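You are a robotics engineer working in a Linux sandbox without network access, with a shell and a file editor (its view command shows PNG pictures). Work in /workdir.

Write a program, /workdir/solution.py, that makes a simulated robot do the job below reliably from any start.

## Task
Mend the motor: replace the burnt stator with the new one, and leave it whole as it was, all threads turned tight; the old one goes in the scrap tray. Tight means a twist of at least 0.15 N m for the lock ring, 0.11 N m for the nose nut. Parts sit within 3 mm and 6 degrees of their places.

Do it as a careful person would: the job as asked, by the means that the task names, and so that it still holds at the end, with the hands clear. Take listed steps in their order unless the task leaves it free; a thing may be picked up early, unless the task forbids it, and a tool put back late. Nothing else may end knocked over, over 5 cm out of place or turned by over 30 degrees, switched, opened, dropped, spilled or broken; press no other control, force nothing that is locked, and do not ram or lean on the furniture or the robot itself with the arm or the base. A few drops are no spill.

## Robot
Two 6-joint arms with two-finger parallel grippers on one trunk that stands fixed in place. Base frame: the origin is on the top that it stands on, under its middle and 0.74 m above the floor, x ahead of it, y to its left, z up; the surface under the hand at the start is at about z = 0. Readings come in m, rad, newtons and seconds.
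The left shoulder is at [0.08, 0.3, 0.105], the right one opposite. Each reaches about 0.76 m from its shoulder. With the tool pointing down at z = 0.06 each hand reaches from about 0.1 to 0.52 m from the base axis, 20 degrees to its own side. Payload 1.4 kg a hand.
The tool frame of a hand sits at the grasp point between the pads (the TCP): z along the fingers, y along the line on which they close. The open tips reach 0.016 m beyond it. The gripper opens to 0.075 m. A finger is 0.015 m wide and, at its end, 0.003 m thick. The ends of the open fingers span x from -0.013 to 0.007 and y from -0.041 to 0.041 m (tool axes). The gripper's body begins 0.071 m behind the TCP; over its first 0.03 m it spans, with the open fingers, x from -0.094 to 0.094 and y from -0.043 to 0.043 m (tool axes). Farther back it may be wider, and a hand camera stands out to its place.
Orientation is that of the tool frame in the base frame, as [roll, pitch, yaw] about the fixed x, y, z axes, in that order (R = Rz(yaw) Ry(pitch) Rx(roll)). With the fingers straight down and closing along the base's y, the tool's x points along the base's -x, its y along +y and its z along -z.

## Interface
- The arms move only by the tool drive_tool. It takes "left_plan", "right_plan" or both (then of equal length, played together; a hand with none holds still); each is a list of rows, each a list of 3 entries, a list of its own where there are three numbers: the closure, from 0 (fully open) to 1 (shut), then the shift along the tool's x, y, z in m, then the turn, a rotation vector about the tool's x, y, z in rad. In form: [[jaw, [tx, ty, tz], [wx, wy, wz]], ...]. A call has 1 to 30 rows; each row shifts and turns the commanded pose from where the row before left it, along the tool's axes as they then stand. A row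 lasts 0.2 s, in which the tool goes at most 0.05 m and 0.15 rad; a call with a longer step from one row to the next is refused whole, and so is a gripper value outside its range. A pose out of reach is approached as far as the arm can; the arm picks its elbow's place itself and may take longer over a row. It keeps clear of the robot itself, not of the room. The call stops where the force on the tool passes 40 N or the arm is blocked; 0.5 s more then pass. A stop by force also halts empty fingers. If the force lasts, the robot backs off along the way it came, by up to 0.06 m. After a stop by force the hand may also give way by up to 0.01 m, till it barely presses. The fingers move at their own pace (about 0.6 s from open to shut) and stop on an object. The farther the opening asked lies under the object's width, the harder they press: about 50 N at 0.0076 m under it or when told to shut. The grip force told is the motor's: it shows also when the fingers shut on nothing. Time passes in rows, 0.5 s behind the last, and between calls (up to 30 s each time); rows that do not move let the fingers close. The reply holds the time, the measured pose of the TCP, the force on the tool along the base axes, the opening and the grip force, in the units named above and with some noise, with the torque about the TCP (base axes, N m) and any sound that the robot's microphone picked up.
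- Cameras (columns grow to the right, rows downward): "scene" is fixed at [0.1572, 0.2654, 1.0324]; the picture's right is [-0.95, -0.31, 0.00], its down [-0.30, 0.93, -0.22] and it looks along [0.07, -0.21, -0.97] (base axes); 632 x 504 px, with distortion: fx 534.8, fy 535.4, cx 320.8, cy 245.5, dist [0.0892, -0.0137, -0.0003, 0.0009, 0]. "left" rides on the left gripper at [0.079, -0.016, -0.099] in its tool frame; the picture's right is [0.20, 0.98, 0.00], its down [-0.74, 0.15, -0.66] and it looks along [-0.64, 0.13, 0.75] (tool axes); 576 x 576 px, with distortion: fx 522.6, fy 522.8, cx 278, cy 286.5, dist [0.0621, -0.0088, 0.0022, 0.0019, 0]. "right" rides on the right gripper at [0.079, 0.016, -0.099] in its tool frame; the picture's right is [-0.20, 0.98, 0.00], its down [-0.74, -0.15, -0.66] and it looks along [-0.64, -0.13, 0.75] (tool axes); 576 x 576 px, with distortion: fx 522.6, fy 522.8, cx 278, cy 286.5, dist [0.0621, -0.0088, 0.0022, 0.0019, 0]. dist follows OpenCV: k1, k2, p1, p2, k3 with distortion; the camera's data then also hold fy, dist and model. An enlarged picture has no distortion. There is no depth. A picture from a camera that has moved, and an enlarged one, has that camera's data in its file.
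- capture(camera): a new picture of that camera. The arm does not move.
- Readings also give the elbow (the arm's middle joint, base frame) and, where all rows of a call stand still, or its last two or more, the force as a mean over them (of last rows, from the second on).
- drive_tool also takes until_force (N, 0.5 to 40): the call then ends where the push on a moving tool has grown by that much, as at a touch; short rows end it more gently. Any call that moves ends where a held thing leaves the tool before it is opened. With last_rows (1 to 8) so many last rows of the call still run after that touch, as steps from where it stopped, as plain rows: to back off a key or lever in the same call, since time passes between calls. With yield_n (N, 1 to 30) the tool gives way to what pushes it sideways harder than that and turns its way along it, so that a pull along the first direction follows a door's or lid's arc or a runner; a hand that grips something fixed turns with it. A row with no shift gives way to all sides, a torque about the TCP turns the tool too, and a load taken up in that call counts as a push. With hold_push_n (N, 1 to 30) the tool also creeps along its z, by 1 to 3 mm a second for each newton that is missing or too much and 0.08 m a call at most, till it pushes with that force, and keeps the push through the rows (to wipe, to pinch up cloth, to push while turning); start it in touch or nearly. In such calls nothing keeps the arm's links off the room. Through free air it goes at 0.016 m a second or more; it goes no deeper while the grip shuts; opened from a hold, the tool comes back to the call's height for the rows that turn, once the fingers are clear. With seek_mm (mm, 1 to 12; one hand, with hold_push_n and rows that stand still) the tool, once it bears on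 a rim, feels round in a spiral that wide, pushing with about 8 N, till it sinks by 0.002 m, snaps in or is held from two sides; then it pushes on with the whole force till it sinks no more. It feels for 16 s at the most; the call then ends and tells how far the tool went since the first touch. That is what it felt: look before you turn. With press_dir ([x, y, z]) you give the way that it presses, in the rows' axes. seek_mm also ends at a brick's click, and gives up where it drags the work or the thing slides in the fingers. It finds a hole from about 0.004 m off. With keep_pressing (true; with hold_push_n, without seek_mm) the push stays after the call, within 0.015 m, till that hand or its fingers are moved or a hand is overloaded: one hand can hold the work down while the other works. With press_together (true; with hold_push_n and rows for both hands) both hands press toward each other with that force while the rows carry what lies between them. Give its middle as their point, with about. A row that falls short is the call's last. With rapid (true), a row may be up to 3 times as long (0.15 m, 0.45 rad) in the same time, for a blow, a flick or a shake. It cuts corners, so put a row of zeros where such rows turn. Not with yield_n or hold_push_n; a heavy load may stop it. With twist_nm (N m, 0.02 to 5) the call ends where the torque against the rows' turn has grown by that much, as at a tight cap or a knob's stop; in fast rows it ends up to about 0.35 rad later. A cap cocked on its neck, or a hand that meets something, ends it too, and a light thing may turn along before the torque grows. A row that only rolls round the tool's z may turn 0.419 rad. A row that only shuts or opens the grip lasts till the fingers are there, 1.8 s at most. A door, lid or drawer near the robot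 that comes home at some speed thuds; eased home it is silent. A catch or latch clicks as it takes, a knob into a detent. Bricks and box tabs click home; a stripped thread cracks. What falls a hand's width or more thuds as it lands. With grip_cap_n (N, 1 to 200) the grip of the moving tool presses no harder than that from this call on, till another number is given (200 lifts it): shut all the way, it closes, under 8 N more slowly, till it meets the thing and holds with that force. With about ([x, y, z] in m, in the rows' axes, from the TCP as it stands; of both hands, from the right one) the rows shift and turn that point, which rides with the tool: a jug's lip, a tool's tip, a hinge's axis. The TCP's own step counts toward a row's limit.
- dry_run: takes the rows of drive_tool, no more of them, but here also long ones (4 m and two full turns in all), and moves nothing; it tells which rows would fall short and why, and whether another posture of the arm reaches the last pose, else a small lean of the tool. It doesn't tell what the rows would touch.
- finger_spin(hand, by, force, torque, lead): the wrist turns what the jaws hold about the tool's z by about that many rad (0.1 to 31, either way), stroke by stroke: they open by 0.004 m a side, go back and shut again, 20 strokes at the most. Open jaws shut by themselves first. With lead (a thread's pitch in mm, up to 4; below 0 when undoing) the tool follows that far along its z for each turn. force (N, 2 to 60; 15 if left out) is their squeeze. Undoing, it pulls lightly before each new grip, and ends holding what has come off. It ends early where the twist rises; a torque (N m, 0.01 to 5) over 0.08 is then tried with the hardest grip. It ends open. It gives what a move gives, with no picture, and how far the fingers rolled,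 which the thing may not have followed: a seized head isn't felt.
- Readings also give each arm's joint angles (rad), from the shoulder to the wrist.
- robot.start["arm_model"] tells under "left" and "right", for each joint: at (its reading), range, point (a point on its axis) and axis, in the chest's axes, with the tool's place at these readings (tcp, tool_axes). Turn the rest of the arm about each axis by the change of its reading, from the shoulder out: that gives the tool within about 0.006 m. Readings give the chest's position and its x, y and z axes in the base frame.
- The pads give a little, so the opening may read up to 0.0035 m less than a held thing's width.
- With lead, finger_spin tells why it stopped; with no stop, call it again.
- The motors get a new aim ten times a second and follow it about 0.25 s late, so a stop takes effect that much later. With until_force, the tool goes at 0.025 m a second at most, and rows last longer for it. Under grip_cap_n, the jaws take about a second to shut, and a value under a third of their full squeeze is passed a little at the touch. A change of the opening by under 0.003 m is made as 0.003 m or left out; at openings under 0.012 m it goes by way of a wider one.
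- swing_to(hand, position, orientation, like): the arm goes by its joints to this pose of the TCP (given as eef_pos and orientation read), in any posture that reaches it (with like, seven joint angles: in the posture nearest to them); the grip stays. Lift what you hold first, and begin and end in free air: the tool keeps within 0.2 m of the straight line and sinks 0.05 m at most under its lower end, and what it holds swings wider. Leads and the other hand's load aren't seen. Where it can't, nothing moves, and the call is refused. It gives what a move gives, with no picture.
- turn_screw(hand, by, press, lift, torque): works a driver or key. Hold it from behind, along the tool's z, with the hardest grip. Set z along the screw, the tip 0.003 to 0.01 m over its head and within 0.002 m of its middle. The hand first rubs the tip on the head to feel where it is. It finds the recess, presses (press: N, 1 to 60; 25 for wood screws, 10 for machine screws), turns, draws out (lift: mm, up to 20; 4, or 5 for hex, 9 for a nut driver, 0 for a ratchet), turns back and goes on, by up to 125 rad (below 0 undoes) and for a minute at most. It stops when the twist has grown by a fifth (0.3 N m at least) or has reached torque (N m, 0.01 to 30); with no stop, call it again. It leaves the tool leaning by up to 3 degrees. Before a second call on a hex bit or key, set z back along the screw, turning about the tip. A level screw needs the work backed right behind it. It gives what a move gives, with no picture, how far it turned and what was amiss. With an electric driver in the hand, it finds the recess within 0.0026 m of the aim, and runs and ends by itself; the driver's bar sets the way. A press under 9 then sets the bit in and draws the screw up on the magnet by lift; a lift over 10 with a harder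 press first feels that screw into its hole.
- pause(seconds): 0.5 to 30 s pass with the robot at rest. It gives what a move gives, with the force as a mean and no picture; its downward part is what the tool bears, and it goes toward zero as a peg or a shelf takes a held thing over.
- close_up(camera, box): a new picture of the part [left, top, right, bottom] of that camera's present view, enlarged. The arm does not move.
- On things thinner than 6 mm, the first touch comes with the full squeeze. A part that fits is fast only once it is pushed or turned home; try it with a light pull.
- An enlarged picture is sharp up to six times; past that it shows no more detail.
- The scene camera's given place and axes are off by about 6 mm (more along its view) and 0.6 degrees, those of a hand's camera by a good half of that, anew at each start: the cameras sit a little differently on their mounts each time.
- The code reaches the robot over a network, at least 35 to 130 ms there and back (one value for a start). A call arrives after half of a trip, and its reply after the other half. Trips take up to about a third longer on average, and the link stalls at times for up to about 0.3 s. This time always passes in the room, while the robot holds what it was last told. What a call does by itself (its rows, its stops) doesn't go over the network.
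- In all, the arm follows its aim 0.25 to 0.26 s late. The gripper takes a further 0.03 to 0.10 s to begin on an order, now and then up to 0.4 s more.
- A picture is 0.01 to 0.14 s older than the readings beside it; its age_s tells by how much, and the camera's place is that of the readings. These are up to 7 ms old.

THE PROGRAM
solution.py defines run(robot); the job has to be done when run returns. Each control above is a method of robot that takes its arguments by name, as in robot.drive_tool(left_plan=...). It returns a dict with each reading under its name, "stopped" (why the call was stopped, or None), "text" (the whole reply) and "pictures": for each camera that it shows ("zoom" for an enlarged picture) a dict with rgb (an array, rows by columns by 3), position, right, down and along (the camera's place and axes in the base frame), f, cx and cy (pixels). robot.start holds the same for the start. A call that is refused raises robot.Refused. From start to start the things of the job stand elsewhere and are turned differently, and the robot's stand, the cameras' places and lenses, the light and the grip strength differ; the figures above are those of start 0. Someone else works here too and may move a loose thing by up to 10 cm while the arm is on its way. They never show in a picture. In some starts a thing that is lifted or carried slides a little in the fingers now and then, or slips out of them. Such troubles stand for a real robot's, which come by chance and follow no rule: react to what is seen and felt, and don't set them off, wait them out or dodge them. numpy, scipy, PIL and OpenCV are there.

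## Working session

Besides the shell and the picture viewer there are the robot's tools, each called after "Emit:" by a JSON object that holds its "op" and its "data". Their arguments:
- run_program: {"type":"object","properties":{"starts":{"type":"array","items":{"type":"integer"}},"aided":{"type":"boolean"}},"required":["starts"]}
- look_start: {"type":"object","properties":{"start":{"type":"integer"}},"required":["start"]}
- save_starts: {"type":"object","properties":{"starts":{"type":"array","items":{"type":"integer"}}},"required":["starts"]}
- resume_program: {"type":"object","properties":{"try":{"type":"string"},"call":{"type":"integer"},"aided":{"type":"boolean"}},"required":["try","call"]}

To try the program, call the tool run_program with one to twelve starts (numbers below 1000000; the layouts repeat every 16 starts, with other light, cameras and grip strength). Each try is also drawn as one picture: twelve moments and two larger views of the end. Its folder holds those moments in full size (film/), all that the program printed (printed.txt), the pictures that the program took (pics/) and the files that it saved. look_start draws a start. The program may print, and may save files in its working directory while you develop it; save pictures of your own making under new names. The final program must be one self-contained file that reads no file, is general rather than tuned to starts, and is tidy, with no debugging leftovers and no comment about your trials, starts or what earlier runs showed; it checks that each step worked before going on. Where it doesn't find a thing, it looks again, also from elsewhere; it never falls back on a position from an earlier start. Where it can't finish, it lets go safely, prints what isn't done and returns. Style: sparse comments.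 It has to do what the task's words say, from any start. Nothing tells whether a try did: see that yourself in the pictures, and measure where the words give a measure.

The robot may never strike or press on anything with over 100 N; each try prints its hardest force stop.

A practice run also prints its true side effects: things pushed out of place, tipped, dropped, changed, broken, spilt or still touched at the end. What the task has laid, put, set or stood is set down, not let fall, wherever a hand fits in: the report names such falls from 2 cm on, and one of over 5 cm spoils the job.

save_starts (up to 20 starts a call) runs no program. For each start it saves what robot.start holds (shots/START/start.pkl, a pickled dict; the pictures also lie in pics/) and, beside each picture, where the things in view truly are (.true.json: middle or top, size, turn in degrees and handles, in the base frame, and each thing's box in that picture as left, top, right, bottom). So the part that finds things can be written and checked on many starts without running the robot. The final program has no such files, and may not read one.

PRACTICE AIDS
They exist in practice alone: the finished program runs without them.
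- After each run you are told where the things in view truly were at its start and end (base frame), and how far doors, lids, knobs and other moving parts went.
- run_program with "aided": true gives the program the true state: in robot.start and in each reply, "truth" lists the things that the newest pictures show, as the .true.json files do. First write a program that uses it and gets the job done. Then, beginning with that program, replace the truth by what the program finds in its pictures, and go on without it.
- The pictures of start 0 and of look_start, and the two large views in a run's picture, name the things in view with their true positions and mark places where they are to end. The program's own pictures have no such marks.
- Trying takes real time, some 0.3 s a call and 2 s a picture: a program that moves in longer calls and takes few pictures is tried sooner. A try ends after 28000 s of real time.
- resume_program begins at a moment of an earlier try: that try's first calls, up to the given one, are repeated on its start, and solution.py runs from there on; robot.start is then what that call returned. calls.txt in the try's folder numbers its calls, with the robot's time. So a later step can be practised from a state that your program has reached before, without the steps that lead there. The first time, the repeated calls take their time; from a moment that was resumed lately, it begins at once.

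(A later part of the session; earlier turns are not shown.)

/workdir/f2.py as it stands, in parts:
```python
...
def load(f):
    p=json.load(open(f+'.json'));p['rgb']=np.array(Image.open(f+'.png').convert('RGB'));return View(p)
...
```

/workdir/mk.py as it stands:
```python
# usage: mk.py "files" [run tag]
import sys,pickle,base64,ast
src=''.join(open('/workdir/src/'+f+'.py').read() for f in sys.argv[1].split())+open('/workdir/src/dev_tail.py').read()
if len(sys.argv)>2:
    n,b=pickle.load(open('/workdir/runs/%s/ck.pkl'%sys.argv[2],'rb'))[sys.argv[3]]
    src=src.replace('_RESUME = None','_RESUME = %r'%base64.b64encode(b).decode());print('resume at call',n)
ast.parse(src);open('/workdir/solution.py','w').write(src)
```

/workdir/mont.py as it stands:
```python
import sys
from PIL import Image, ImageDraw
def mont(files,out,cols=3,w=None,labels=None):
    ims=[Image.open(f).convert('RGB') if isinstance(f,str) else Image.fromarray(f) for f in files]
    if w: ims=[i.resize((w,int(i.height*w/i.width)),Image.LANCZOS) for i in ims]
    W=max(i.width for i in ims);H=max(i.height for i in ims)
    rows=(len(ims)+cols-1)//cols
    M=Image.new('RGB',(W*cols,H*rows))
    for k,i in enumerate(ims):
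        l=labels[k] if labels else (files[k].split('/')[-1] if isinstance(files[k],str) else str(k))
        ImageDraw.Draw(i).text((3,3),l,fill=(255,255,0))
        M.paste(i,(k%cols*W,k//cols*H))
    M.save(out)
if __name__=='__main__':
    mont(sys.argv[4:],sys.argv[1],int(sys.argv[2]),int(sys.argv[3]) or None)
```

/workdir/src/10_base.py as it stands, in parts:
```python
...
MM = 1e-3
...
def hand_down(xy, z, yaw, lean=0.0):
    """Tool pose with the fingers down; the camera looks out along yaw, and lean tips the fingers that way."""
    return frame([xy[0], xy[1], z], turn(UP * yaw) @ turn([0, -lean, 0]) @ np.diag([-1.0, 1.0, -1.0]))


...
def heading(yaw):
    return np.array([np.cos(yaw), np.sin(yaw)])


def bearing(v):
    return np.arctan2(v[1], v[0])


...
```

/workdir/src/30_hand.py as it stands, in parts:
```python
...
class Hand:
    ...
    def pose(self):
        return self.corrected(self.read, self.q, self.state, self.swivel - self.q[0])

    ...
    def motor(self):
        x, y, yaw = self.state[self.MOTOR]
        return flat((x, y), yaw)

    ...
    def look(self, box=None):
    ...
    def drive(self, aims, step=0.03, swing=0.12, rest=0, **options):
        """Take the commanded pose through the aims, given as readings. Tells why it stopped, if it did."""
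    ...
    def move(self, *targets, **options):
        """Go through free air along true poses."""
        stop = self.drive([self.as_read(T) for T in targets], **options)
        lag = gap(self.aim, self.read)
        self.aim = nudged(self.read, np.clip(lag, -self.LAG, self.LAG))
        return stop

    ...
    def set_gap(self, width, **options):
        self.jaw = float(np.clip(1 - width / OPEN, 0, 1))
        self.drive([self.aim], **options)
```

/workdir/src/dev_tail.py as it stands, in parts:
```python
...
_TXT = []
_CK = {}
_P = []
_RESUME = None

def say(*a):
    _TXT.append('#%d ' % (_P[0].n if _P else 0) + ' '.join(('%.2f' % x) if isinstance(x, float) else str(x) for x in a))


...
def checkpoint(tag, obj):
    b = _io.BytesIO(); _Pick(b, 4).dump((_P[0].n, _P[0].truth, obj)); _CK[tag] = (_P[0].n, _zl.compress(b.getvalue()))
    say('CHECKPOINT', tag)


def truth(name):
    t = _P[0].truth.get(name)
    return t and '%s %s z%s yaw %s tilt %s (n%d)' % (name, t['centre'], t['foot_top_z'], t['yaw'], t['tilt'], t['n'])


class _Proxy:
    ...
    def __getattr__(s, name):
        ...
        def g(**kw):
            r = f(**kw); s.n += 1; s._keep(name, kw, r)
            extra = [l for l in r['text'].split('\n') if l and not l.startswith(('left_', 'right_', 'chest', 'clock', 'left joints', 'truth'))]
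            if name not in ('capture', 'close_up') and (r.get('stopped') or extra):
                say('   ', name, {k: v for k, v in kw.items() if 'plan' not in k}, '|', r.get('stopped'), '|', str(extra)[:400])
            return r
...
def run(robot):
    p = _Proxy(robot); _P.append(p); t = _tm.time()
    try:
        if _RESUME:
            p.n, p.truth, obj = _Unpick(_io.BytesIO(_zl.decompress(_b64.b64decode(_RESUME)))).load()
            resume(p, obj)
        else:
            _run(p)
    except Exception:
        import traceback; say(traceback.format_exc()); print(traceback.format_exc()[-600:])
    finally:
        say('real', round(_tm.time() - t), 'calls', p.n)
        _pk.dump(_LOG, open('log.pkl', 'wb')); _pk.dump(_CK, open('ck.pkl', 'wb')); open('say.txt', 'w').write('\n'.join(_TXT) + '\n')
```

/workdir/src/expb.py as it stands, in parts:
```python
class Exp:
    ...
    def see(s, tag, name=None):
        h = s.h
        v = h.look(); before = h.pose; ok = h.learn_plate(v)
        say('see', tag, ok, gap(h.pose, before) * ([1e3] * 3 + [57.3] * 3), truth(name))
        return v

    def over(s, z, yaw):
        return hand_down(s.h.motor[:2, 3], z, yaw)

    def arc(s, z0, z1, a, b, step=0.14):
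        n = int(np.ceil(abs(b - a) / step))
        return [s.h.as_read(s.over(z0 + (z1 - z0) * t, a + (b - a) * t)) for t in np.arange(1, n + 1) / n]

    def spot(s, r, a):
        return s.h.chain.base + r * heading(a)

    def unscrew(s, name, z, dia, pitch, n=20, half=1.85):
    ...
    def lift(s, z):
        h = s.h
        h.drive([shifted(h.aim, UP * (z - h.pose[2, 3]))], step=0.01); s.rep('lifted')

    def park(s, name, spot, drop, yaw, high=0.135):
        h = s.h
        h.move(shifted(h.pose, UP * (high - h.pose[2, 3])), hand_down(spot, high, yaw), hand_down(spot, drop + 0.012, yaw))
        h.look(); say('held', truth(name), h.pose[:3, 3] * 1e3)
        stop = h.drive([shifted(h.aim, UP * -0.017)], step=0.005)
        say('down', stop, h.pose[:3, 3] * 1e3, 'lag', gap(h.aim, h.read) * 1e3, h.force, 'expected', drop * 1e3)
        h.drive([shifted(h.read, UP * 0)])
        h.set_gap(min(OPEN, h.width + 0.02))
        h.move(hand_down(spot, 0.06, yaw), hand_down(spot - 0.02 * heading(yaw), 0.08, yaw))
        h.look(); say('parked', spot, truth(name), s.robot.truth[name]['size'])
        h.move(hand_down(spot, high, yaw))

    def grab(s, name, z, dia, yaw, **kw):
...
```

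View /workdir/tmp/m.png

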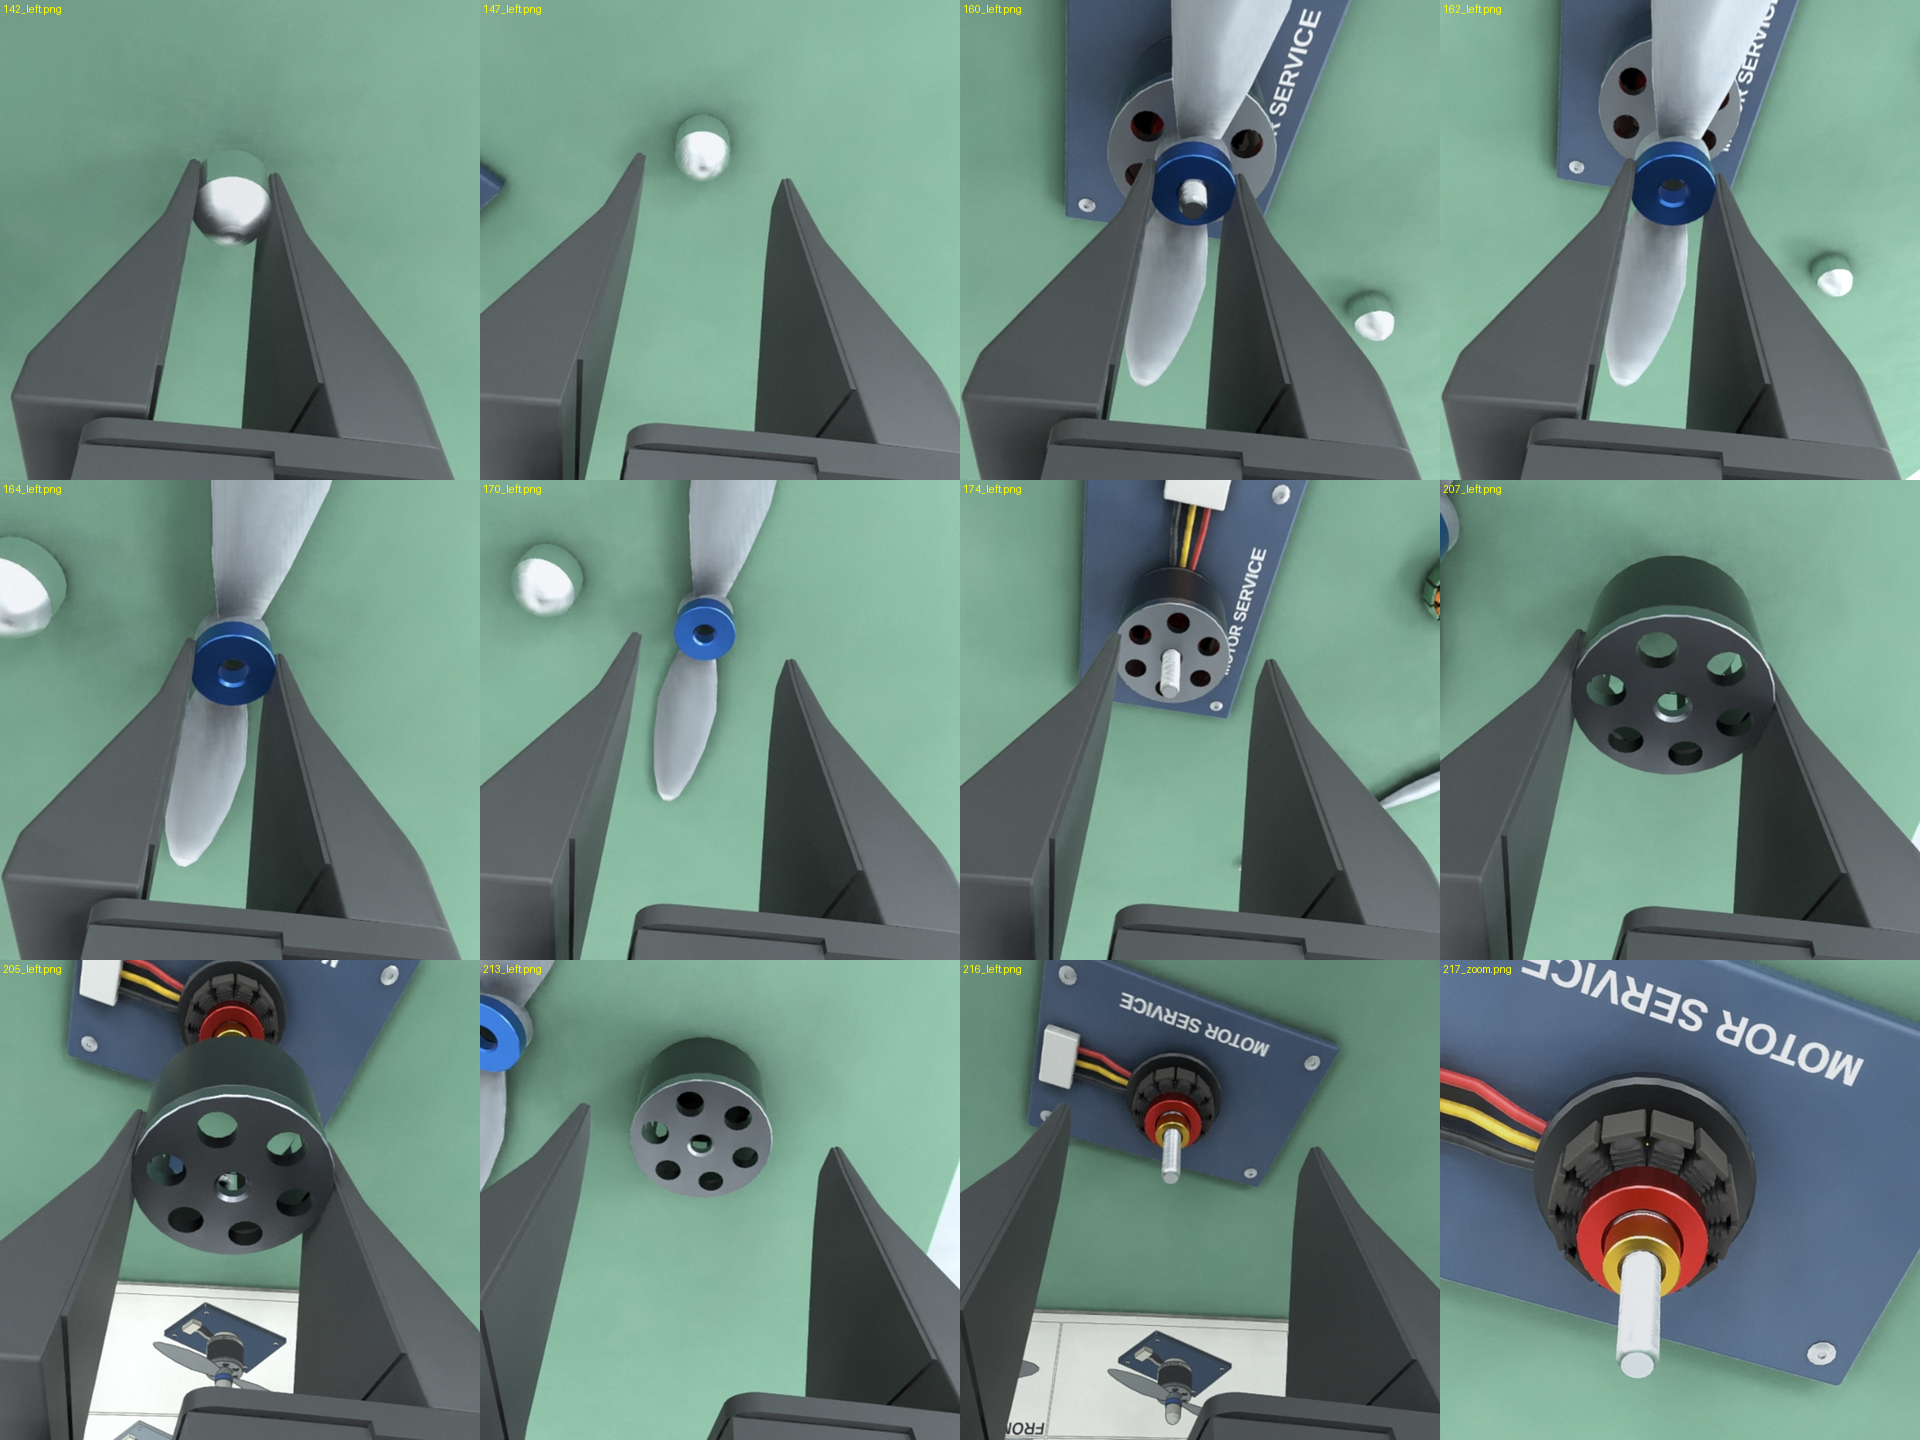

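```bash
cd /workdir && sed -i "s/'left joints', 'truth'))/'left joints', 'truth', 'stops so far'))/" src/dev_tail.py && python3 - <<'EOF'
s=open('src/expb.py').read()
s=s.replace("""        h.look(); say('held', truth(name), h.pose[:3, 3] * 1e3)""","""        s.snap('held', name); s.snap('heldzoom', name, [180, 130, 380, 330]); say('held', truth(name), h.pose[:3, 3] * 1e3)""")
s=s.replace("""        h.look(); say('parked', spot""","""        s.snap('parked', name); say('parked', spot""")
s=s.replace("""        v = h.look(); before""","""        v = h.look(); s.last = v; before""")
s=s.replace("""        return v

""","""        s.keep(tag, name, v)
        return v

    def keep(s, tag, name, v):
        h = s.h
        _VIEWS.append(dict(n=s.robot.n, tag=tag, name=name, rgb=np.clip(v.rgb / v.gain + 0.5, 0, 255).astype(np.uint8), gain=v.gain, f=v.f, c=v.c, k=v.k, pose=v.pose, tool=h.pose, motor=h.motor, width=h.width, truth=dict(s.robot.truth)))

    def snap(s, tag, name, box=None):
        v = s.h.look(box); s.keep(tag, name, v); return v

""")
open('src/expb.py','w').write(s)
s=open('src/dev_tail.py').read()
s=s.replace("_CK = {}\n","_CK = {}\n_VIEWS = []\n").replace("_pk.dump(_CK, open('ck.pkl', 'wb'));","_pk.dump(_CK, open('ck.pkl', 'wb')); _pk.dump(_VIEWS, open('views.pkl', 'wb'));")
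open('src/dev_tail.py','w').write(s)
EOF
cat > src/exp4.py <<'EOF'


def run(robot): pass


def resume(robot, e):
    h = e.h; az = e.az
    e.see('standoff', 'brass spacer'); e.snap('zoom', 'brass spacer', [200, 80, 400, 280])
    e.grab('brass spacer', 0.064, 0.016, az)
    assert 0.012 < h.width < 0.018
    e.lift(0.125); e.see('lifted', 'brass spacer')
    e.park('brass spacer', e.spot(0.33, -0.2), 0.018, -0.2)
    checkpoint('ring', e)
    a = az - 1.85
    h.set_gap(0.046)
    h.move(hand_down(h.motor[:2, 3] - heading(az) * 0.04, 0.135, az)); e.see('standoff', 'lock ring'); e.snap('zoom', 'lock ring', [200, 80, 400, 280])
    h.move(e.over(0.13, az), e.over(0.07, az)); h.drive(e.arc(0.07, 0.06, az, a), swing=0.15); e.see('around', 'lock ring')
    h.move(e.over(0.0545, a))
    if not e.unscrew('lock ring', 0.0545, 0.028, 1.4 * MM, 16): return
    checkpoint('ringfree', e)
    e.lift(0.125); e.see('lifted', 'lock ring')
    e.park('lock ring', e.spot(0.34, 0.42), 0.018, 0.42)
    checkpoint('stator', e)
    e.grab('burnt stator', 0.041, 0.042, az)
    assert 0.036 < h.width < 0.045
    e.lift(0.125); e.see('lifted', 'burnt stator')
    tray = np.array(robot.truth['scrap tray']['centre'][:2]); ta = bearing(tray - h.chain.base)
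    h.move(hand_down(e.spot(0.3, ta), 0.125, ta)); e.snap('tray', 'scrap tray')
    e.park('burnt stator', tray, 0.023, ta, 0.085)
    h.move(hand_down(e.spot(0.3, ta), 0.125, ta)); e.snap('tray', 'scrap tray')
    h.move(hand_down(h.motor[:2, 3] - heading(az) * 0.04, 0.135, az)); e.see('bare', None); e.snap('zoom', None, [200, 80, 400, 280])
    p = np.array(robot.truth['new stator']['centre'][:2]); pa = bearing(p - h.chain.base)
    h.move(hand_down(p - heading(pa) * 0.02, 0.135, pa), hand_down(p - heading(pa) * 0.0, 0.07, pa)); e.snap('parked', 'new stator'); e.snap('zoom', 'new stator', [160, 30, 400, 270])
    checkpoint('new', e)
EOF
python3 mk.py "10_base 20_plate 30_hand expb exp4" 011_start0 spacer
```

```text
resume at call 185
```

Emit:
{"op": "resume_program", "data": {"try": "011_start0", "call": 185, "aided": true}}

```text
start 0: the program ran to its end; ended at 294 s after 13 calls; force stops 2, the hardest at 50 N; side effects: svc bell is still touched; picture: runs/012_start0/film.png
truly, at the start (base frame, m): new stator middle [0.19, 0.178, 0.007], turned 155.0 degrees; rotor bell middle [0.325, 0.099, 0.041], turned -135.0 degrees; long propeller middle [0.325, 0.099, 0.065], turned -135.0 degrees; propeller washer middle [0.325, 0.099, 0.074], turned -135.0 degrees; nose nut middle [0.325, 0.099, 0.091], turned -135.0 degrees; burnt stator middle [0.325, 0.099, 0.029], turned -135.0 degrees; scrap tray top [0.168, -0.098, 0.004], turned -47.0 degrees; scrap tray middle [0.168, -0.098, 0.013], turned -47.0 degrees; leaflet middle [0.558, -0.138, 0.133], turned -121.0 degrees
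truly, at the end (base frame, m): new stator middle [0.19, 0.178, 0.007], turned 155.0 degrees; rotor bell middle [0.325, 0.099, 0.041], turned -137.0 degrees; long propeller middle [0.307, 0.342, 0.005], turned -172.0 degrees; propeller washer middle [0.307, 0.342, 0.014], turned -172.0 degrees; lock ring middle [0.325, 0.099, 0.04], turned -135.0 degrees; nose nut middle [0.311, 0.278, 0.013], turned -67.0 degrees; burnt stator middle [0.325, 0.099, 0.029], turned -135.0 degrees; scrap tray top [0.168, -0.098, 0.004], turned -47.0 degrees; scrap tray middle [0.168, -0.098, 0.013], turned -47.0 degrees; leaflet middle [0.558, -0.138, 0.133], turned -121.0 degrees
Traceback (most recent call last):
  File "solution.py", line 728, in run
    resume(p, obj)
    ~~~~~~^^^^^^^^
  File "solution.py", line 636, in resume
    assert 0.012 < h.width < 0.018
           ^^^^^^^^^^^^^^^^^^^^^^^
AssertionError
```

```bash
cd /workdir && head -3 runs/011_start0/calls.txt; tail -3 runs/011_start0/calls.txt; echo; sed -n '150,200p' runs/012_start0/calls.txt | tr '\n' ';'; echo; sed -n '150,200p' runs/011_start0/calls.txt | tr '\n' ';'; cut -c1-250 runs/012_start0/say.txt | head -20
```

```text
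1 1.0 s drive_tool
2 4.3 s drive_tool
3 4.4 s capture
183 284.6 s drive_tool
184 284.8 s capture
185 285.0 s close_up

150 245.3 s drive_tool;151 245.5 s capture;152 247.2 s drive_tool;153 247.3 s capture;154 248.8 s drive_tool;155 249.0 s capture;156 250.4 s drive_tool;157 251.2 s drive_tool;158 252.7 s drive_tool;159 255.5 s drive_tool;160 255.7 s capture;161 256.7 s drive_tool;162 257.9 s drive_tool;163 262.8 s drive_tool;164 262.9 s capture;165 264.6 s drive_tool;166 264.7 s capture;167 265.6 s drive_tool;168 266.4 s drive_tool;169 267.2 s drive_tool;170 268.1 s drive_tool;171 269.6 s drive_tool;172 269.7 s capture;173 271.9 s drive_tool;174 272.0 s capture;175 274.1 s drive_tool;176 274.3 s capture;177 275.7 s drive_tool;178 276.6 s drive_tool;179 277.8 s drive_tool;180 279.0 s drive_tool;181 279.1 s capture;182 280.4 s drive_tool;183 283.2 s drive_tool;184 283.4 s capture;185 283.6 s close_up;186 283.7 s capture;187 283.9 s close_up;188 285.1 s drive_tool;189 286.0 s drive_tool;190 286.1 s capture;191 289.2 s drive_tool;192 289.3 s capture;193 290.2 s drive_tool;194 291.0 s drive_tool;195 291.9 s drive_tool;196 292.7 s drive_tool;197 293.9 s drive_tool;198 294.1 s capture;
150 245.1 s drive_tool;151 245.3 s capture;152 247.0 s drive_tool;153 247.1 s capture;154 248.7 s drive_tool;155 248.8 s capture;156 250.2 s drive_tool;157 251.1 s drive_tool;158 252.1 s drive_tool;159 254.9 s drive_tool;160 255.1 s capture;161 256.1 s drive_tool;162 257.1 s drive_tool;163 262.0 s drive_tool;164 262.1 s capture;165 263.8 s drive_tool;166 263.9 s capture;167 264.8 s drive_tool;168 265.6 s drive_tool;169 266.5 s drive_tool;170 267.3 s drive_tool;171 268.8 s drive_tool;172 268.9 s capture;173 271.4 s drive_tool;174 271.6 s capture;175 275.6 s drive_tool;176 275.8 s capture;177 277.2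 s drive_tool;178 278.1 s drive_tool;179 279.1 s drive_tool;180 280.3 s drive_tool;181 280.5 s capture;182 281.8 s drive_tool;183 284.6 s drive_tool;184 284.8 s capture;185 285.0 s close_up;#186 see standoff False [0. 0. 0. 0. 0. 0.] brass spacer [0.325, 0.099, 0.05] z[0.046, 0.055] yaw -135.0 tilt 0 (n185)
#190 see standoff False [0. 0. 0. 0. 0. 0.] brass spacer [0.325, 0.099, 0.05] z[0.046, 0.055] yaw -135.0 tilt 0 (n185)
#192 see around True [ 0.52  0.34  0.42  0.05  0.03 -0.04] brass spacer [0.325, 0.099, 0.05] z[0.046, 0.055] yaw -135.0 tilt 0 (n185)
#196 settled p [ 3.64  5.71 74.2 ] tilt [-0.99 -2.88] roll 0 lag [ -6.74  19.71 -31.02   6.75   3.39   0.46] w 36.3 [-2.6 -4.4 20.1] [0.21, 0.09, -0.04] 0.00
#197 shut p [-0.67  4.34 74.18] tilt [-0.22 -2.38] roll 1 lag [ -8.84  15.61 -30.92   5.84   3.57  -0.2 ] w 7.3 [-1.4 -4.  21.1] [0.43, -0.13, 0.02] 50.50
#198 see shut True [ 0.43 -0.82  2.42 -0.14 -0.05  0.15] brass spacer [0.325, 0.099, 0.05] z[0.046, 0.055] yaw -135.0 tilt 0 (n185)
#198 Traceback (most recent call last):
  File "solution.py", line 728, in run
    resume(p, obj)
    ~~~~~~^^^^^^^^
  File "solution.py", line 636, in resume
    assert 0.012 < h.width < 0.018
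           ^^^^^^^^^^^^^^^^^^^^^^^
AssertionError

#198 real 12 calls 198
```

```bash
cd /workdir && python3 - <<'EOF'
s=open('src/exp4.py').read()
s=s.replace("""    e.see('standoff', 'brass spacer'); e.snap""","""    p = e.spot(0.25, -0.1)
    h.move(hand_down(p - heading(-0.1) * 0.01, 0.07, -0.1)); e.snap('parked', 'nose nut'); e.snap('zoom', 'nose nut', [160, 60, 400, 300])
    h.move(hand_down(p, 0.135, -0.1))
    e.grab('propeller washer', 0.0905, 0.025, e.yaw0)
    assert 0.02 < h.width < 0.027
    e.lift(0.125); e.see('lifted', 'propeller washer')
    e.park('propeller washer', e.spot(0.25, 0.15), 0.0205, 0.15)
    checkpoint('prop', e)
    e.grab('long propeller', 0.079, 0.025, e.yaw0)
    assert 0.02 < h.width < 0.027
    e.lift(0.125); e.see('lifted', 'long propeller')
    e.park('long propeller', e.spot(0.36, 0.2), 0.019, 0.2 + np.pi / 2)
    checkpoint('bell', e)
    e.grab('rotor bell', 0.056, 0.054, az)
    e.lift(0.14); e.see('lifted', 'rotor bell')
    e.park('rotor bell', e.spot(0.25, 0.5), 0.033, 0.5, 0.14)
    checkpoint('spacer', e)
    h.move(hand_down(h.motor[:2, 3] - heading(az) * 0.04, 0.135, az))
    e.see('standoff', 'brass spacer'); e.snap""")
s=s.replace("e.spot(0.33, -0.2), 0.018, -0.2","e.spot(0.18, -0.05), 0.018, -0.05").replace("e.spot(0.34, 0.42), 0.018, 0.42","e.spot(0.18, 0.35), 0.018, 0.35")
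open('src/exp4.py','w').write(s)
EOF
python3 mk.py "10_base 20_plate 30_hand expb exp4" 011_start0 washer
```

```text
resume at call 121
```

Emit:
{"op": "resume_program", "data": {"try": "011_start0", "call": 121, "aided": true}}

```text
start 0: the program ran to its end; ended at 502 s after 206 calls; force stops 0; side effects: none; picture: runs/013_start0/film.png
truly, at the start (base frame, m): new stator middle [0.19, 0.178, 0.007], turned 155.0 degrees; rotor bell middle [0.325, 0.099, 0.041], turned -135.0 degrees; long propeller middle [0.325, 0.099, 0.065], turned -135.0 degrees; propeller washer middle [0.325, 0.099, 0.074], turned -135.0 degrees; nose nut middle [0.325, 0.099, 0.091], turned -135.0 degrees; burnt stator middle [0.325, 0.099, 0.029], turned -135.0 degrees; scrap tray top [0.168, -0.098, 0.004], turned -47.0 degrees; scrap tray middle [0.168, -0.098, 0.013], turned -47.0 degrees; leaflet middle [0.558, -0.138, 0.133], turned -121.0 degrees
truly, at the end (base frame, m): new stator middle [0.19, 0.178, 0.007], turned 155.0 degrees; brass spacer middle [0.267, 0.284, 0.007], turned -81.0 degrees; rotor bell middle [0.282, 0.424, 0.018], turned -70.0 degrees; long propeller middle [0.415, 0.371, 0.005], turned -79.0 degrees; propeller washer middle [0.308, 0.341, 0.004], turned -171.0 degrees; lock ring middle [0.228, 0.369, 0.005], turned 56.0 degrees; nose nut middle [0.312, 0.278, 0.013], turned -70.0 degrees; burnt stator middle [0.164, -0.093, 0.011], turned -175.0 degrees; scrap tray top [0.168, -0.098, 0.004], turned -47.0 degrees; scrap tray middle [0.168, -0.098, 0.013], turned -47.0 degrees; leaflet middle [0.558, -0.138, 0.133], turned -121.0 degrees
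```

```bash
cd /workdir && grep -v "see standoff\|CHECK" runs/013_start0/say.txt | cut -c1-175 | sed 's/\[0.325, 0.099, /[.. /'; cat > vw.py <<'EOF'
import sys,pickle,cv2,numpy as np
from mont import mont
V=pickle.load(open('runs/%s/views.pkl'%sys.argv[1],'rb'))
if len(sys.argv)==2:
    print([(i,v['n'],v['tag'],(v['name'] or '').split(' ')[-1]) for i,v in enumerate(V)])
else:
    mont([V[int(i)]['rgb'] for i in sys.argv[3:]],'tmp/m.png',int(sys.argv[2]),1800//int(sys.argv[2]))
EOF
python3 vw.py 013_start0
```

```text
#130 see around True [0.17 0.3  0.48 0.01 0.02 0.01] propeller washer [.. 0.074] z[0.07, 0.078] yaw -135.0 tilt 0 (n130)
#132 settled p [ 0.2  -0.38 89.53] tilt [-0.1 -0.2] roll 82 lag [-0.63 -0.14 -0.78  0.32  0.22  0.15] w 45.2 [ 2.1 -0.7  1.1] [0.05, 0.02, 0.02] 0.10
#133 shut p [-0.33 -0.46 89.34] tilt [-0.04 -0.2 ] roll 82 lag [-0.53 -0.04 -0.58  0.28  0.26  0.27] w 23.8 [ 1.  -0.8 -0.1] [-0.01, -0.01, 0.05] 50.10
#134 see shut True [-0.24 -0.21 -0.01  0.02  0.03 -0.06] propeller washer [.. 0.074] z[0.07, 0.078] yaw -135.0 tilt 0 (n134)
#135 lifted p [  0.18  -0.61 120.33] tilt [-0.15  0.46] roll 82 lag [-0.43 -0.74  4.1  -0.08 -0.27  0.04] w 23.8 [-1.3  0.5 -3.8] [-0.02, -0.04, 0.0] 50.00
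#136 see lifted True [ 0.6   0.23 -0.27  0.01 -0.04  0.1 ] propeller washer [.. 0.105] z[0.1, 0.109] yaw -135.0 tilt 0 (n136)
#139 held propeller washer [0.309, 0.341, 0.02] z[0.015, 0.024] yaw -171.0 tilt 1 (n139) [308.11 336.62  33.64]
#140 down None [306.91 337.26  18.08] lag [-0.36 -0.87 -2.51 -3.01 -1.62 -1.14] [ 0.9 -0.5  3.1] expected 20.50
#144 parked [0.31 0.34] propeller washer [0.308, 0.341, 0.004] z[0.0, 0.008] yaw -171.0 tilt 0 (n144) [0.025, 0.025, 0.008]
#150 see around True [ 0.19 -0.15  0.62 -0.02  0.01  0.  ] long propeller [.. 0.065] z[0.06, 0.07] yaw -135.0 tilt 0 (n150)
#154 settled p [-0.44  1.2  78.12] tilt [-0.05  0.1 ] roll 82 lag [-0.23  0.66  1.38  0.12 -0.2   0.29] w 43.9 [ 0.3 -0.2  0.1] [-0.03, -0.06, -0.04] 0.00
#155 shut p [-0.66 -0.41 77.98] tilt [-0.06  0.44] roll 82 lag [ 0.97 -0.34  1.58 -0.12 -0.45  0.52] w 22.8 [-0.4 -0.6  0. ] [0.0, -0.03, 0.0] 50.30
#156 see shut True [ 0.3   0.23 -0.19 -0.02 -0.02  0.01] long propeller [.. 0.065] z[0.059, 0.07] yaw -135.0 tilt 0 (n156)
#157 lifted p [ -1.19   0.92 122.49] tilt [-0.11  0.47] roll 82 lag [ 0.07 -0.14  3.99 -0.12 -0.53  0.52] w 22.8 [-1.3  0.5 -1.3] [-0.03, -0.06, -0.06] 50.10
#158 see lifted True [ 0.22  0.31 -0.22  0.02 -0.02  0.07] long propeller [0.326, 0.098, 0.109] z[0.104, 0.115] yaw -135.0 tilt 0 (n158)
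#161 held long propeller [0.414, 0.371, 0.022] z[0.016, 0.028] yaw -79.0 tilt 1 (n161) [414.25 368.55  32.51]
#162 down None [414.28 369.21  15.95] lag [-2.16  1.75 -1.86 -2.56  2.1   8.57] [-0.1  0.   1.5] expected 19.00
#166 parked [0.41 0.37] long propeller [0.415, 0.371, 0.005] z[0.0, 0.01] yaw -79.0 tilt 0 (n166) [0.254, 0.029, 0.01]
#172 see around True [ 0.78  0.62 -0.22  0.06  0.04  0.02] rotor bell [.. 0.041] z[0.023, 0.06] yaw -135.0 tilt 0 (n172)
#174 settled p [-0.39 -0.35 55.11] tilt [-0.05 -0.17] roll 0 lag [-1.45  0.11 -0.85  0.42  0.22  0.01] w 73.9 [ 1.1 -1.2  0.7] [-0.03, 0.02, -0.06] 0.00
#175 shut p [ 0.49 -0.77 54.67] tilt [-0.27  0.1 ] roll -0 lag [-0.95 -0.09 -0.35  0.39 -0.11  0.13] w 52.8 [-1.3  1.5 -0.3] [-0.04, -0.02, 0.0] 50.10
#176 see shut True [ 0.67 -0.11 -0.27 -0.01  0.   -0.02] rotor bell [0.326, 0.099, 0.041] z[0.023, 0.06] yaw -135.0 tilt 0 (n176)
#177 lifted p [  0.05   0.01 134.58] tilt [-0.27  0.38] roll -0 lag [-0.65  0.01  5.25  0.17 -0.31  0.25] w 52.8 [-1.6  2.  -2. ] [-0.05, -0.02, 0.01] 49.70
#178 see lifted True [-0.18 -0.68 -0.62 -0.03  0.03  0.01] rotor bell [0.325, 0.098, 0.121] z[0.103, 0.14] yaw -136.0 tilt 0 (n178)
#181 held rotor bell [0.282, 0.424, 0.034] z[0.015, 0.052] yaw -70.0 tilt 1 (n181) [281.17 419.97  45.8 ]
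#182 down None [281.09 420.58  29.7 ] lag [-2.   -0.93 -0.86 -3.57  0.66  4.92] [ 1.6 -0.8  3. ] expected 33.00
#186 parked [0.28 0.42] rotor bell [0.282, 0.424, 0.018] z[0.0, 0.037] yaw -70.0 tilt 0 (n186) [0.054, 0.053, 0.036]
#195 see around True [ 0.5   0.8  -0.43  0.05  0.03  0.01] brass spacer [.. 0.05] z[0.046, 0.055] yaw -135.0 tilt 0 (n195)
#197 settled p [-0.22 -0.26 64.5 ] tilt [-0.18 -0.26] roll -0 lag [-0.07 -0.28 -2.25  0.59  0.06  0.25] w 35.6 [ 0.6 -0.5  1. ] [0.01, -0.01, -0.02] 0.00
#198 shut p [ 0.27 -0.33 64.02] tilt [-0.09 -0.08] roll -0 lag [ 0.33  0.02 -1.75  0.4  -0.    0.24] w 14.5 [0.5 0.2 0.4] [0.05, 0.04, -0.01] 49.70
#199 see shut True [ 0.28 -0.1   0.1   0.02  0.   -0.02] brass spacer [0.326, 0.099, 0.05] z[0.046, 0.055] yaw -136.0 tilt 0 (n199)
#200 lifted p [  0.46   0.61 121.34] tilt [-0.15  0.45] roll -0 lag [ 0.13  0.02  2.03  0.09 -0.42  0.24] w 14.5 [-0.2  0.9 -0.7] [-0.01, -0.02, 0.0] 50.00
#201 see lifted True [ 0.19 -0.28 -0.45 -0.03 -0.01  0.04] brass spacer [0.326, 0.098, 0.107] z[0.102, 0.112] yaw -136.0 tilt 0 (n201)
#202     drive_tool {} | stopped in row 13 (left hand): the held thing left the tool; the commanded pose is now the measured one | ['stopped in row 13 (left hand): the held th
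#204 held brass spacer [0.267, 0.284, 0.007] z[-0.003, 0.018] yaw -81.0 tilt 90 (n204) [241.38 289.66  31.69]
#205 down None [241.9  289.91  16.91] lag [-0.6   0.3  -2.1  -0.9   2.05 -0.05] [-0.1 -0.6  0.2] expected 18.00
#209 parked [0.24 0.29] brass spacer [0.267, 0.284, 0.007] z[-0.003, 0.018] yaw -81.0 tilt 90 (n209) [0.016, 0.016, 0.009]
#217 see around True [-0.35  0.37 -0.9   0.04 -0.01  0.11] lock ring [.. 0.04] z[0.036, 0.045] yaw -135.0 tilt 0 (n217)
#219 shut p [-0.56 -0.48 53.29] tilt [-0.01  0.28] roll -106 lag [-0.06 -0.75  1.31 -0.19 -0.21 -0.19] w 26.4 [ 0.4 -0.5  0.1] [0.18, 0.17, 0.08] 49.60
#220 turned p [ 2.06 -0.19 54.12] tilt [-0.55  0.7 ] roll 105 lag [ 1.35  0.71  7.11 -0.14 -0.84  0.95] w 26.1 [-2.6  1.3 -3. ] [-0.33, -0.43, -0.01] 50.20
#221 see turned True [ 0.83  0.02  0.22 -0.04 -0.02 -0.07] lock ring [.. 0.041] z[0.037, 0.046] yaw 73.0 tilt 0 (n221)
#227 shut p [-0.33 -0.83 55.09] tilt [0.09 0.47] roll -106 lag [ 1.89 -2.6   4.98 -0.55 -0.6  -0.05] w 25.7 [-1.4  1.1  0.2] [-0.18, -0.14, -0.03] 50.20
#228 turned p [ 1.04 -0.1  54.93] tilt [-0.44  0.43] roll 105 lag [ 0.24  0.19  6.37 -0.   -0.58  0.87] w 25.7 [-2.6  1.  -1.7] [-0.1, -0.29, -0.02] 50.10
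#229 see turned True [ 0.31  0.31  0.11  0.01 -0.01 -0.03] lock ring [.. 0.042] z[0.037, 0.046] yaw -76.0 tilt 0 (n229)
#234 shut p [ 0.05 -0.7  54.73] tilt [0.05 0.08] roll -106 lag [ 0.05 -2.06  4.16 -0.25 -0.3  -0.32] w 26.1 [ 0.7 -1.  -0.6] [0.11, -0.01, 0.0] 49.80
#235 turned p [ 0.86 -0.39 54.99] tilt [-0.03  0.35] roll 105 lag [ 0.38 -0.17  7.08 -0.25 -0.24  0.85] w 25.7 [ 3.8 -3.1 -0.4] [0.02, -0.16, -0.05] 50.50
#236 see turned True [ 0.53  0.13 -0.23  0.01 -0.03 -0.04] lock ring [.. 0.042] z[0.038, 0.047] yaw 137.0 tilt 0 (n236)
#242 shut p [-0.15 -0.82 56.09] tilt [-0.11  0.22] roll -106 lag [ 0.47 -2.69  5.21 -0.32 -0.35 -0.33] w 26.4 [0.2 1.3 0.6] [0.02, -0.12, 0.02] 49.90
#243 turned p [ 1.11 -0.34 56.29] tilt [-0.17  0.41] roll 105 lag [ 0.49  0.07  6.67 -0.18 -0.39  0.73] w 26.4 [ 3.5 -3.5 -0.5] [0.07, -0.02, -0.07] 49.20
#244 see turned True [ 0.23  0.28 -0.09  0.02 -0.02 -0.06] lock ring [.. 0.043] z[0.038, 0.047] yaw -11.0 tilt 0 (n244)
#250 shut p [ 0.26 -0.75 57.08] tilt [0.05 0.14] roll -106 lag [ 1.07 -2.34  4.49 -0.34 -0.4  -0.26] w 26.7 [-1.1  0.2 -0.5] [-0.06, -0.13, 0.02] 49.80
#251 turned p [ 0.88 -0.41 57.1 ] tilt [-0.02  0.48] roll 105 lag [ 0.42 -0.16  6.68 -0.35 -0.33  0.83] w 26.7 [ 1.5 -1.5 -1.4] [-0.01, -0.19, -0.11] 49.70
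#252 see turned True [ 0.57  0.82  0.03  0.03 -0.05  0.05] lock ring [.. 0.043] z[0.039, 0.048] yaw -161.0 tilt 0 (n252)
#258 shut p [ 0.58 -0.63 59.01] tilt [0.19 0.23] roll -106 lag [ 1.45 -1.98  3.   -0.54 -0.3  -0.3 ] w 26.7 [ 0.1 -0.1  0.3] [-0.01, 0.0, 0.01] 50.40
#259 turned p [-0.06 -0.15 61.37] tilt [-0.17  0.41] roll 105 lag [-0.46 -0.78  3.18 -0.19 -0.39  0.54] w 26.7 [-0.2 -0.6 -0.7] [-0.03, -0.06, -0.04] 49.80
#260 see turned True [ 0.39  0.44  0.06  0.   -0.02  0.03] lock ring [0.326, 0.099, 0.047] z[0.042, 0.052] yaw 50.0 tilt 1 (n260)
#265 shut p [ 0.85 -0.33 58.38] tilt [-0.09 -0.02] roll -106 lag [ 0.28 -1.55  2.8  -0.05 -0.17 -0.35] w 26.7 [ 3.4 -1.6  0.3] [0.04, 0.0, -0.02] 50.00
#266 turned p [ 1.41 -0.16 62.86] tilt [-0.03  0.4 ] roll 105 lag [ 0.64  0.35  2.5  -0.27 -0.3   0.51] w 26.7 [-2.9  0.9 -2.3] [-0.05, -0.01, -0.03] 50.30
#267 see turned True [ 0.68  0.64 -0.01  0.01 -0.04  0.12] lock ring [.. 0.049] z[0.045, 0.054] yaw -99.0 tilt 0 (n267)
#268 pull p [ 0.7  -2.86 66.81] tilt [-0.14  0.69] roll 105 lag [ 2.74 -1.45  4.6  -0.39 -0.62  0.52] w 26.7 [-1.9  1.5 -2.9] [-0.03, -0.05, -0.02] 50.30
#273 shut p [ 0.17 -0.76 59.21] tilt [-0.06  0.15] roll -106 lag [ 0.38 -2.32  2.83 -0.2  -0.37 -0.08] w 26.4 [-1.1  1.4 -0.1] [-0.07, -0.1, 0.0] 49.80
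#274     drive_tool {} | stopped in row 14 (left hand): the held thing left the tool; the commanded pose is now the measured one | ['stopped in row 14 (left hand): the held th
#274 turned p [ 4.4  20.44 62.54] tilt [-0.5  -5.04] roll -6 lag [0. 0. 0. 0. 0. 0.] w 0.0 [-0.1 -0.6 -0.3] [-0.01, -0.02, 0.0] 37.90
#275 see turned True [ 0.92  0.55 -0.27  0.05 -0.02 -0.  ] lock ring [.. 0.043] z[0.039, 0.048] yaw -115.0 tilt 0 (n275)
#282 shut p [ 0.67 -0.32 61.34] tilt [0.17 0.12] roll -106 lag [ 2.56 -5.18  1.27 -1.24 -0.81 -0.3 ] w 25.7 [ 0.9  1.1 -0.3] [-0.05, 0.0, 0.01] 49.60
#283 turned p [ 0.67 -2.2  66.58] tilt [0.06 0.63] roll 106 lag [ 1.49 -1.63  0.52 -0.5  -0.39  0.34] w 25.7 [ 2.2 -2.8  0.8] [0.0, 0.04, -0.04] 49.60
#284 see turned True [ 0.3   0.19  0.3  -0.   -0.01  0.01] lock ring [0.324, 0.1, 0.05] z[0.045, 0.055] yaw 105.0 tilt 1 (n284)
#285 pull p [ 1.43 -4.22 69.82] tilt [-0.08  0.98] roll 106 lag [ 3.79 -2.33  3.62 -0.64 -0.77  0.29] w 25.7 [-0.7 -0.4 -1.2] [-0.02, 0.01, -0.06] 50.20
#285 FREE
#286 lifted p [  0.95  -3.05 126.27] tilt [-0.09  0.99] roll 106 lag [ 2.89 -2.13  2.2  -0.64 -0.77  0.17] w 25.7 [-2.9  1.  -2.7] [-0.03, -0.02, -0.01] 50.00
#287 see lifted True [ 0.1   0.29  0.22  0.02 -0.03  0.11] lock ring [0.323, 0.101, 0.11] z[0.105, 0.115] yaw 105.0 tilt 1 (n287)
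#290 held lock ring [0.23, 0.369, 0.02] z[0.016, 0.025] yaw 57.0 tilt 1 (n290) [227.76 365.34  36.34]
#291 down None [226.87 364.89  20.56] lag [  2.05  -1.6   -3.1  -10.6  -15.11   0.26] [-0.4  0.8  4. ] expected 18.00
#295 parked [0.23 0.36] lock ring [0.228, 0.369, 0.005] z[0.0, 0.009] yaw 56.0 tilt 0 (n295) [0.028, 0.027, 0.009]
#301 see around True [ 0.38  0.39 -0.13  0.   -0.   -0.02] burnt stator [0.326, 0.099, 0.029] z[0.022, 0.036] yaw -137.0 tilt 0 (n301)
#304 settled p [ 0.21 -0.07 41.17] tilt [0.11 0.24] roll 0 lag [ 2.97 -1.59  1.41 -0.71 -0.45 -0.25] w 61.7 [-2.8  2.5 -1.2] [0.01, -0.02, 0.02] 0.00
#305 shut p [ 0.15  0.97 41.53] tilt [0.02 0.  ] roll 0 lag [ 2.17 -0.89  1.01 -0.48 -0.34 -0.13] w 40.3 [-1.   1.   0.6] [0.01, -0.02, 0.04] 49.70
#306 see shut True [ 0.35  0.11 -0.15  0.    0.02 -0.01] burnt stator [0.326, 0.099, 0.029] z[0.022, 0.036] yaw -137.0 tilt 0 (n306)
#307 lifted p [  0.06   2.65 120.2 ] tilt [-0.07  0.13] roll -0 lag [ 1.47 -0.19  5.84 -0.5  -0.46 -0.01] w 40.3 [-0.9  0.6 -1.8] [-0.03, 0.01, -0.02] 49.90
#308 see lifted True [ 0.28 -0.06 -0.2  -0.03 -0.01  0.07] burnt stator [0.327, 0.098, 0.107] z[0.1, 0.114] yaw -137.0 tilt 0 (n308)
#313 held burnt stator [0.164, -0.094, 0.02] z[0.013, 0.027] yaw -175.0 tilt 1 (n313) [ 164.79 -100.07   35.85]
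#314 down None [164.57 -99.69  26.96] lag [ 2.2   1.56 -8.9  -3.41 -2.68 -1.77] [ 0.4 -6.2  7. ] expected 23.00
#318 parked [ 0.17 -0.1 ] burnt stator [0.164, -0.093, 0.011] z[0.004, 0.018] yaw -175.0 tilt 0 (n318) [0.042, 0.042, 0.014]
#323 see bare True [-0.08 -0.65 -0.26  0.   -0.04 -0.06] None
#327 real 308 calls 327
[(0, 123, 'parked', 'nut'), (1, 124, 'zoom', 'nut'), (2, 128, 'standoff', 'washer'), (3, 130, 'around', 'washer'), (4, 134, 'shut', 'washer'), (5, 136, 'lifted', 'washer'), (6, 138, 'held', 'washer'), (7, 139, 'heldzoom', 'washer'), (8, 144, 'parked', 'washer'), (9, 148, 'standoff', 'propeller'), (10, 150, 'around', 'propeller'), (11, 156, 'shut', 'propeller'), (12, 158, 'lifted', 'propeller'), (13, 160, 'held', 'propeller'), (14, 161, 'heldzoom', 'propeller'), (15, 166, 'parked', 'propeller'), (16, 170, 'standoff', 'bell'), (17, 172, 'around', 'bell'), (18, 176, 'shut', 'bell'), (19, 178, 'lifted', 'bell'), (20, 180, 'held', 'bell'), (21, 181, 'heldzoom', 'bell'), (22, 186, 'parked', 'bell'), (23, 189, 'standoff', 'spacer'), (24, 190, 'zoom', 'spacer'), (25, 193, 'standoff', 'spacer'), (26, 195, 'around', 'spacer'), (27, 199, 'shut', 'spacer'), (28, 201, 'lifted', 'spacer'), (29, 203, 'held', 'spacer'), (30, 204, 'heldzoom', 'spacer'), (31, 209, 'parked', 'spacer'), (32, 213, 'standoff', 'ring'), (33, 214, 'zoom', 'ring'), (34, 217, 'around', 'ring'), (35, 221, 'turned', 'ring'), (36, 229, 'turned', 'ring'), (37, 236, 'turned', 'ring'), (38, 244, 'turned', 'ring'), (39, 252, 'turned', 'ring'), (40, 260, 'turned', 'ring'), (41, 267, 'turned', 'ring'), (42, 275, 'turned', 'ring'), (43, 284, 'turned', 'ring'), (44, 287, 'lifted', 'ring'), (45, 289, 'held', 'ring'), (46, 290, 'heldzoom', 'ring'), (47, 295, 'parked', 'ring'), (48, 299, 'standoff', 'stator'),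 (49, 301, 'around', 'stator'), (50, 306, 'shut', 'stator'), (51, 308, 'lifted', 'stator'), (52, 310, 'tray', 'tray'), (53, 312, 'held', 'stator'), (54, 313, 'heldzoom', 'stator'), (55, 318, 'parked', 'stator'), (56, 321, 'tray', 'tray'), (57, 323, 'bare', ''), (58, 324, 'zoom', ''), (59, 326, 'parked', 'stator'), (60, 327, 'zoom', 'stator')]
```

```bash
cd /workdir && python3 vw.py 013_start0 4 27 28 29 31 41 42 43 44 && python3 - <<'EOF'
import pickle
L=pickle.load(open('/workdir/runs/013_start0/log.pkl','rb'))
for n,name,kw,r in L:
    if n in(200,202,273,274):
        print(n,name,len(kw.get('left_plan',[])),[l for l in r['text'].split('\n') if not l.startswith(('right','chest','truth'))])
EOF
```

```text
200 drive_tool 7 ['clock: 296.2', 'left_eef_pos: [0.3234, 0.0911, 0.1218]', 'left_orientation: [-3.126, 0.035, 2.501]', 'left_contact_force: [-0.2, 0.9, -0.7]', 'left_torque: [-0.01, -0.02, 0.0]', 'left_grip_width: 0.0145', 'left_grasp_force: 50.0', 'left_joint angles: [0.66, 0.387, 0.0, 1.367, 1.351, 1.555, 0.019]', 'left_elbow: [0.1549, 0.2261, 0.3491]', "left joints allow a turn about the tool's z of: [2.094, -2.094]"]
202 drive_tool 13 ['clock: 299.8', 'left_eef_pos: [0.2435, 0.2921, 0.0323]', 'left_orientation: [-3.131, 0.045, 3.094]', 'left_contact_force: [1.6, -0.8, 1.6]', 'left_torque: [0.04, 0.04, -0.04]', 'left_grip_width: 0.0', 'left_grasp_force: 38.6', 'left_joint angles: [0.035, -0.145, 0.0, 2.328, 0.913, 1.56, -0.012]', 'left_elbow: [0.0421, 0.301, 0.3658]', "left joints allow a turn about the tool's z of: [2.269, -2.269]", 'stopped in row 13 (left hand): the held thing left the tool; the commanded pose is now the measured one']
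273 drive_tool 1 ['clock: 434.6', 'left_eef_pos: [0.322, 0.0911, 0.061]', 'left_orientation: [3.101, 0.009, 0.645]', 'left_contact_force: [-1.1, 1.4, -0.1]', 'left_mean force: [-1.56, 1.77, -0.35]', 'left_torque: [-0.07, -0.1, 0.0]', 'left_grip_width: 0.0264', 'left_grasp_force: 49.8', 'left_joint angles: [0.798, 0.202, 0.0, 1.857, 1.042, 1.559, -1.698]', 'left_elbow: [0.1111, 0.2477, 0.3639]', "left joints allow a turn about the tool's z of: [0.349, -4.014]"]
274 drive_tool 27 ['clock: 438.2', 'left_eef_pos: [0.3362, 0.0749, 0.0639]', 'left_orientation: [-3.119, 0.131, 2.409]', 'left_contact_force: [-0.1, -0.6, -0.3]', 'left_torque: [-0.01, -0.02, 0.0]', 'left_grip_width: 0.0', 'left_grasp_force: 37.9', 'left_joint angles: [0.677, 0.389, 0.0, 1.588, 1.037, 1.541, -0.056]', 'left_elbow: [0.1539, 0.225, 0.349]', "left joints allow a turn about the tool's z of: [2.094, -2.094]", 'stopped in row 14 (left hand): the held thing left the tool; the commanded pose is now the measured one']
```

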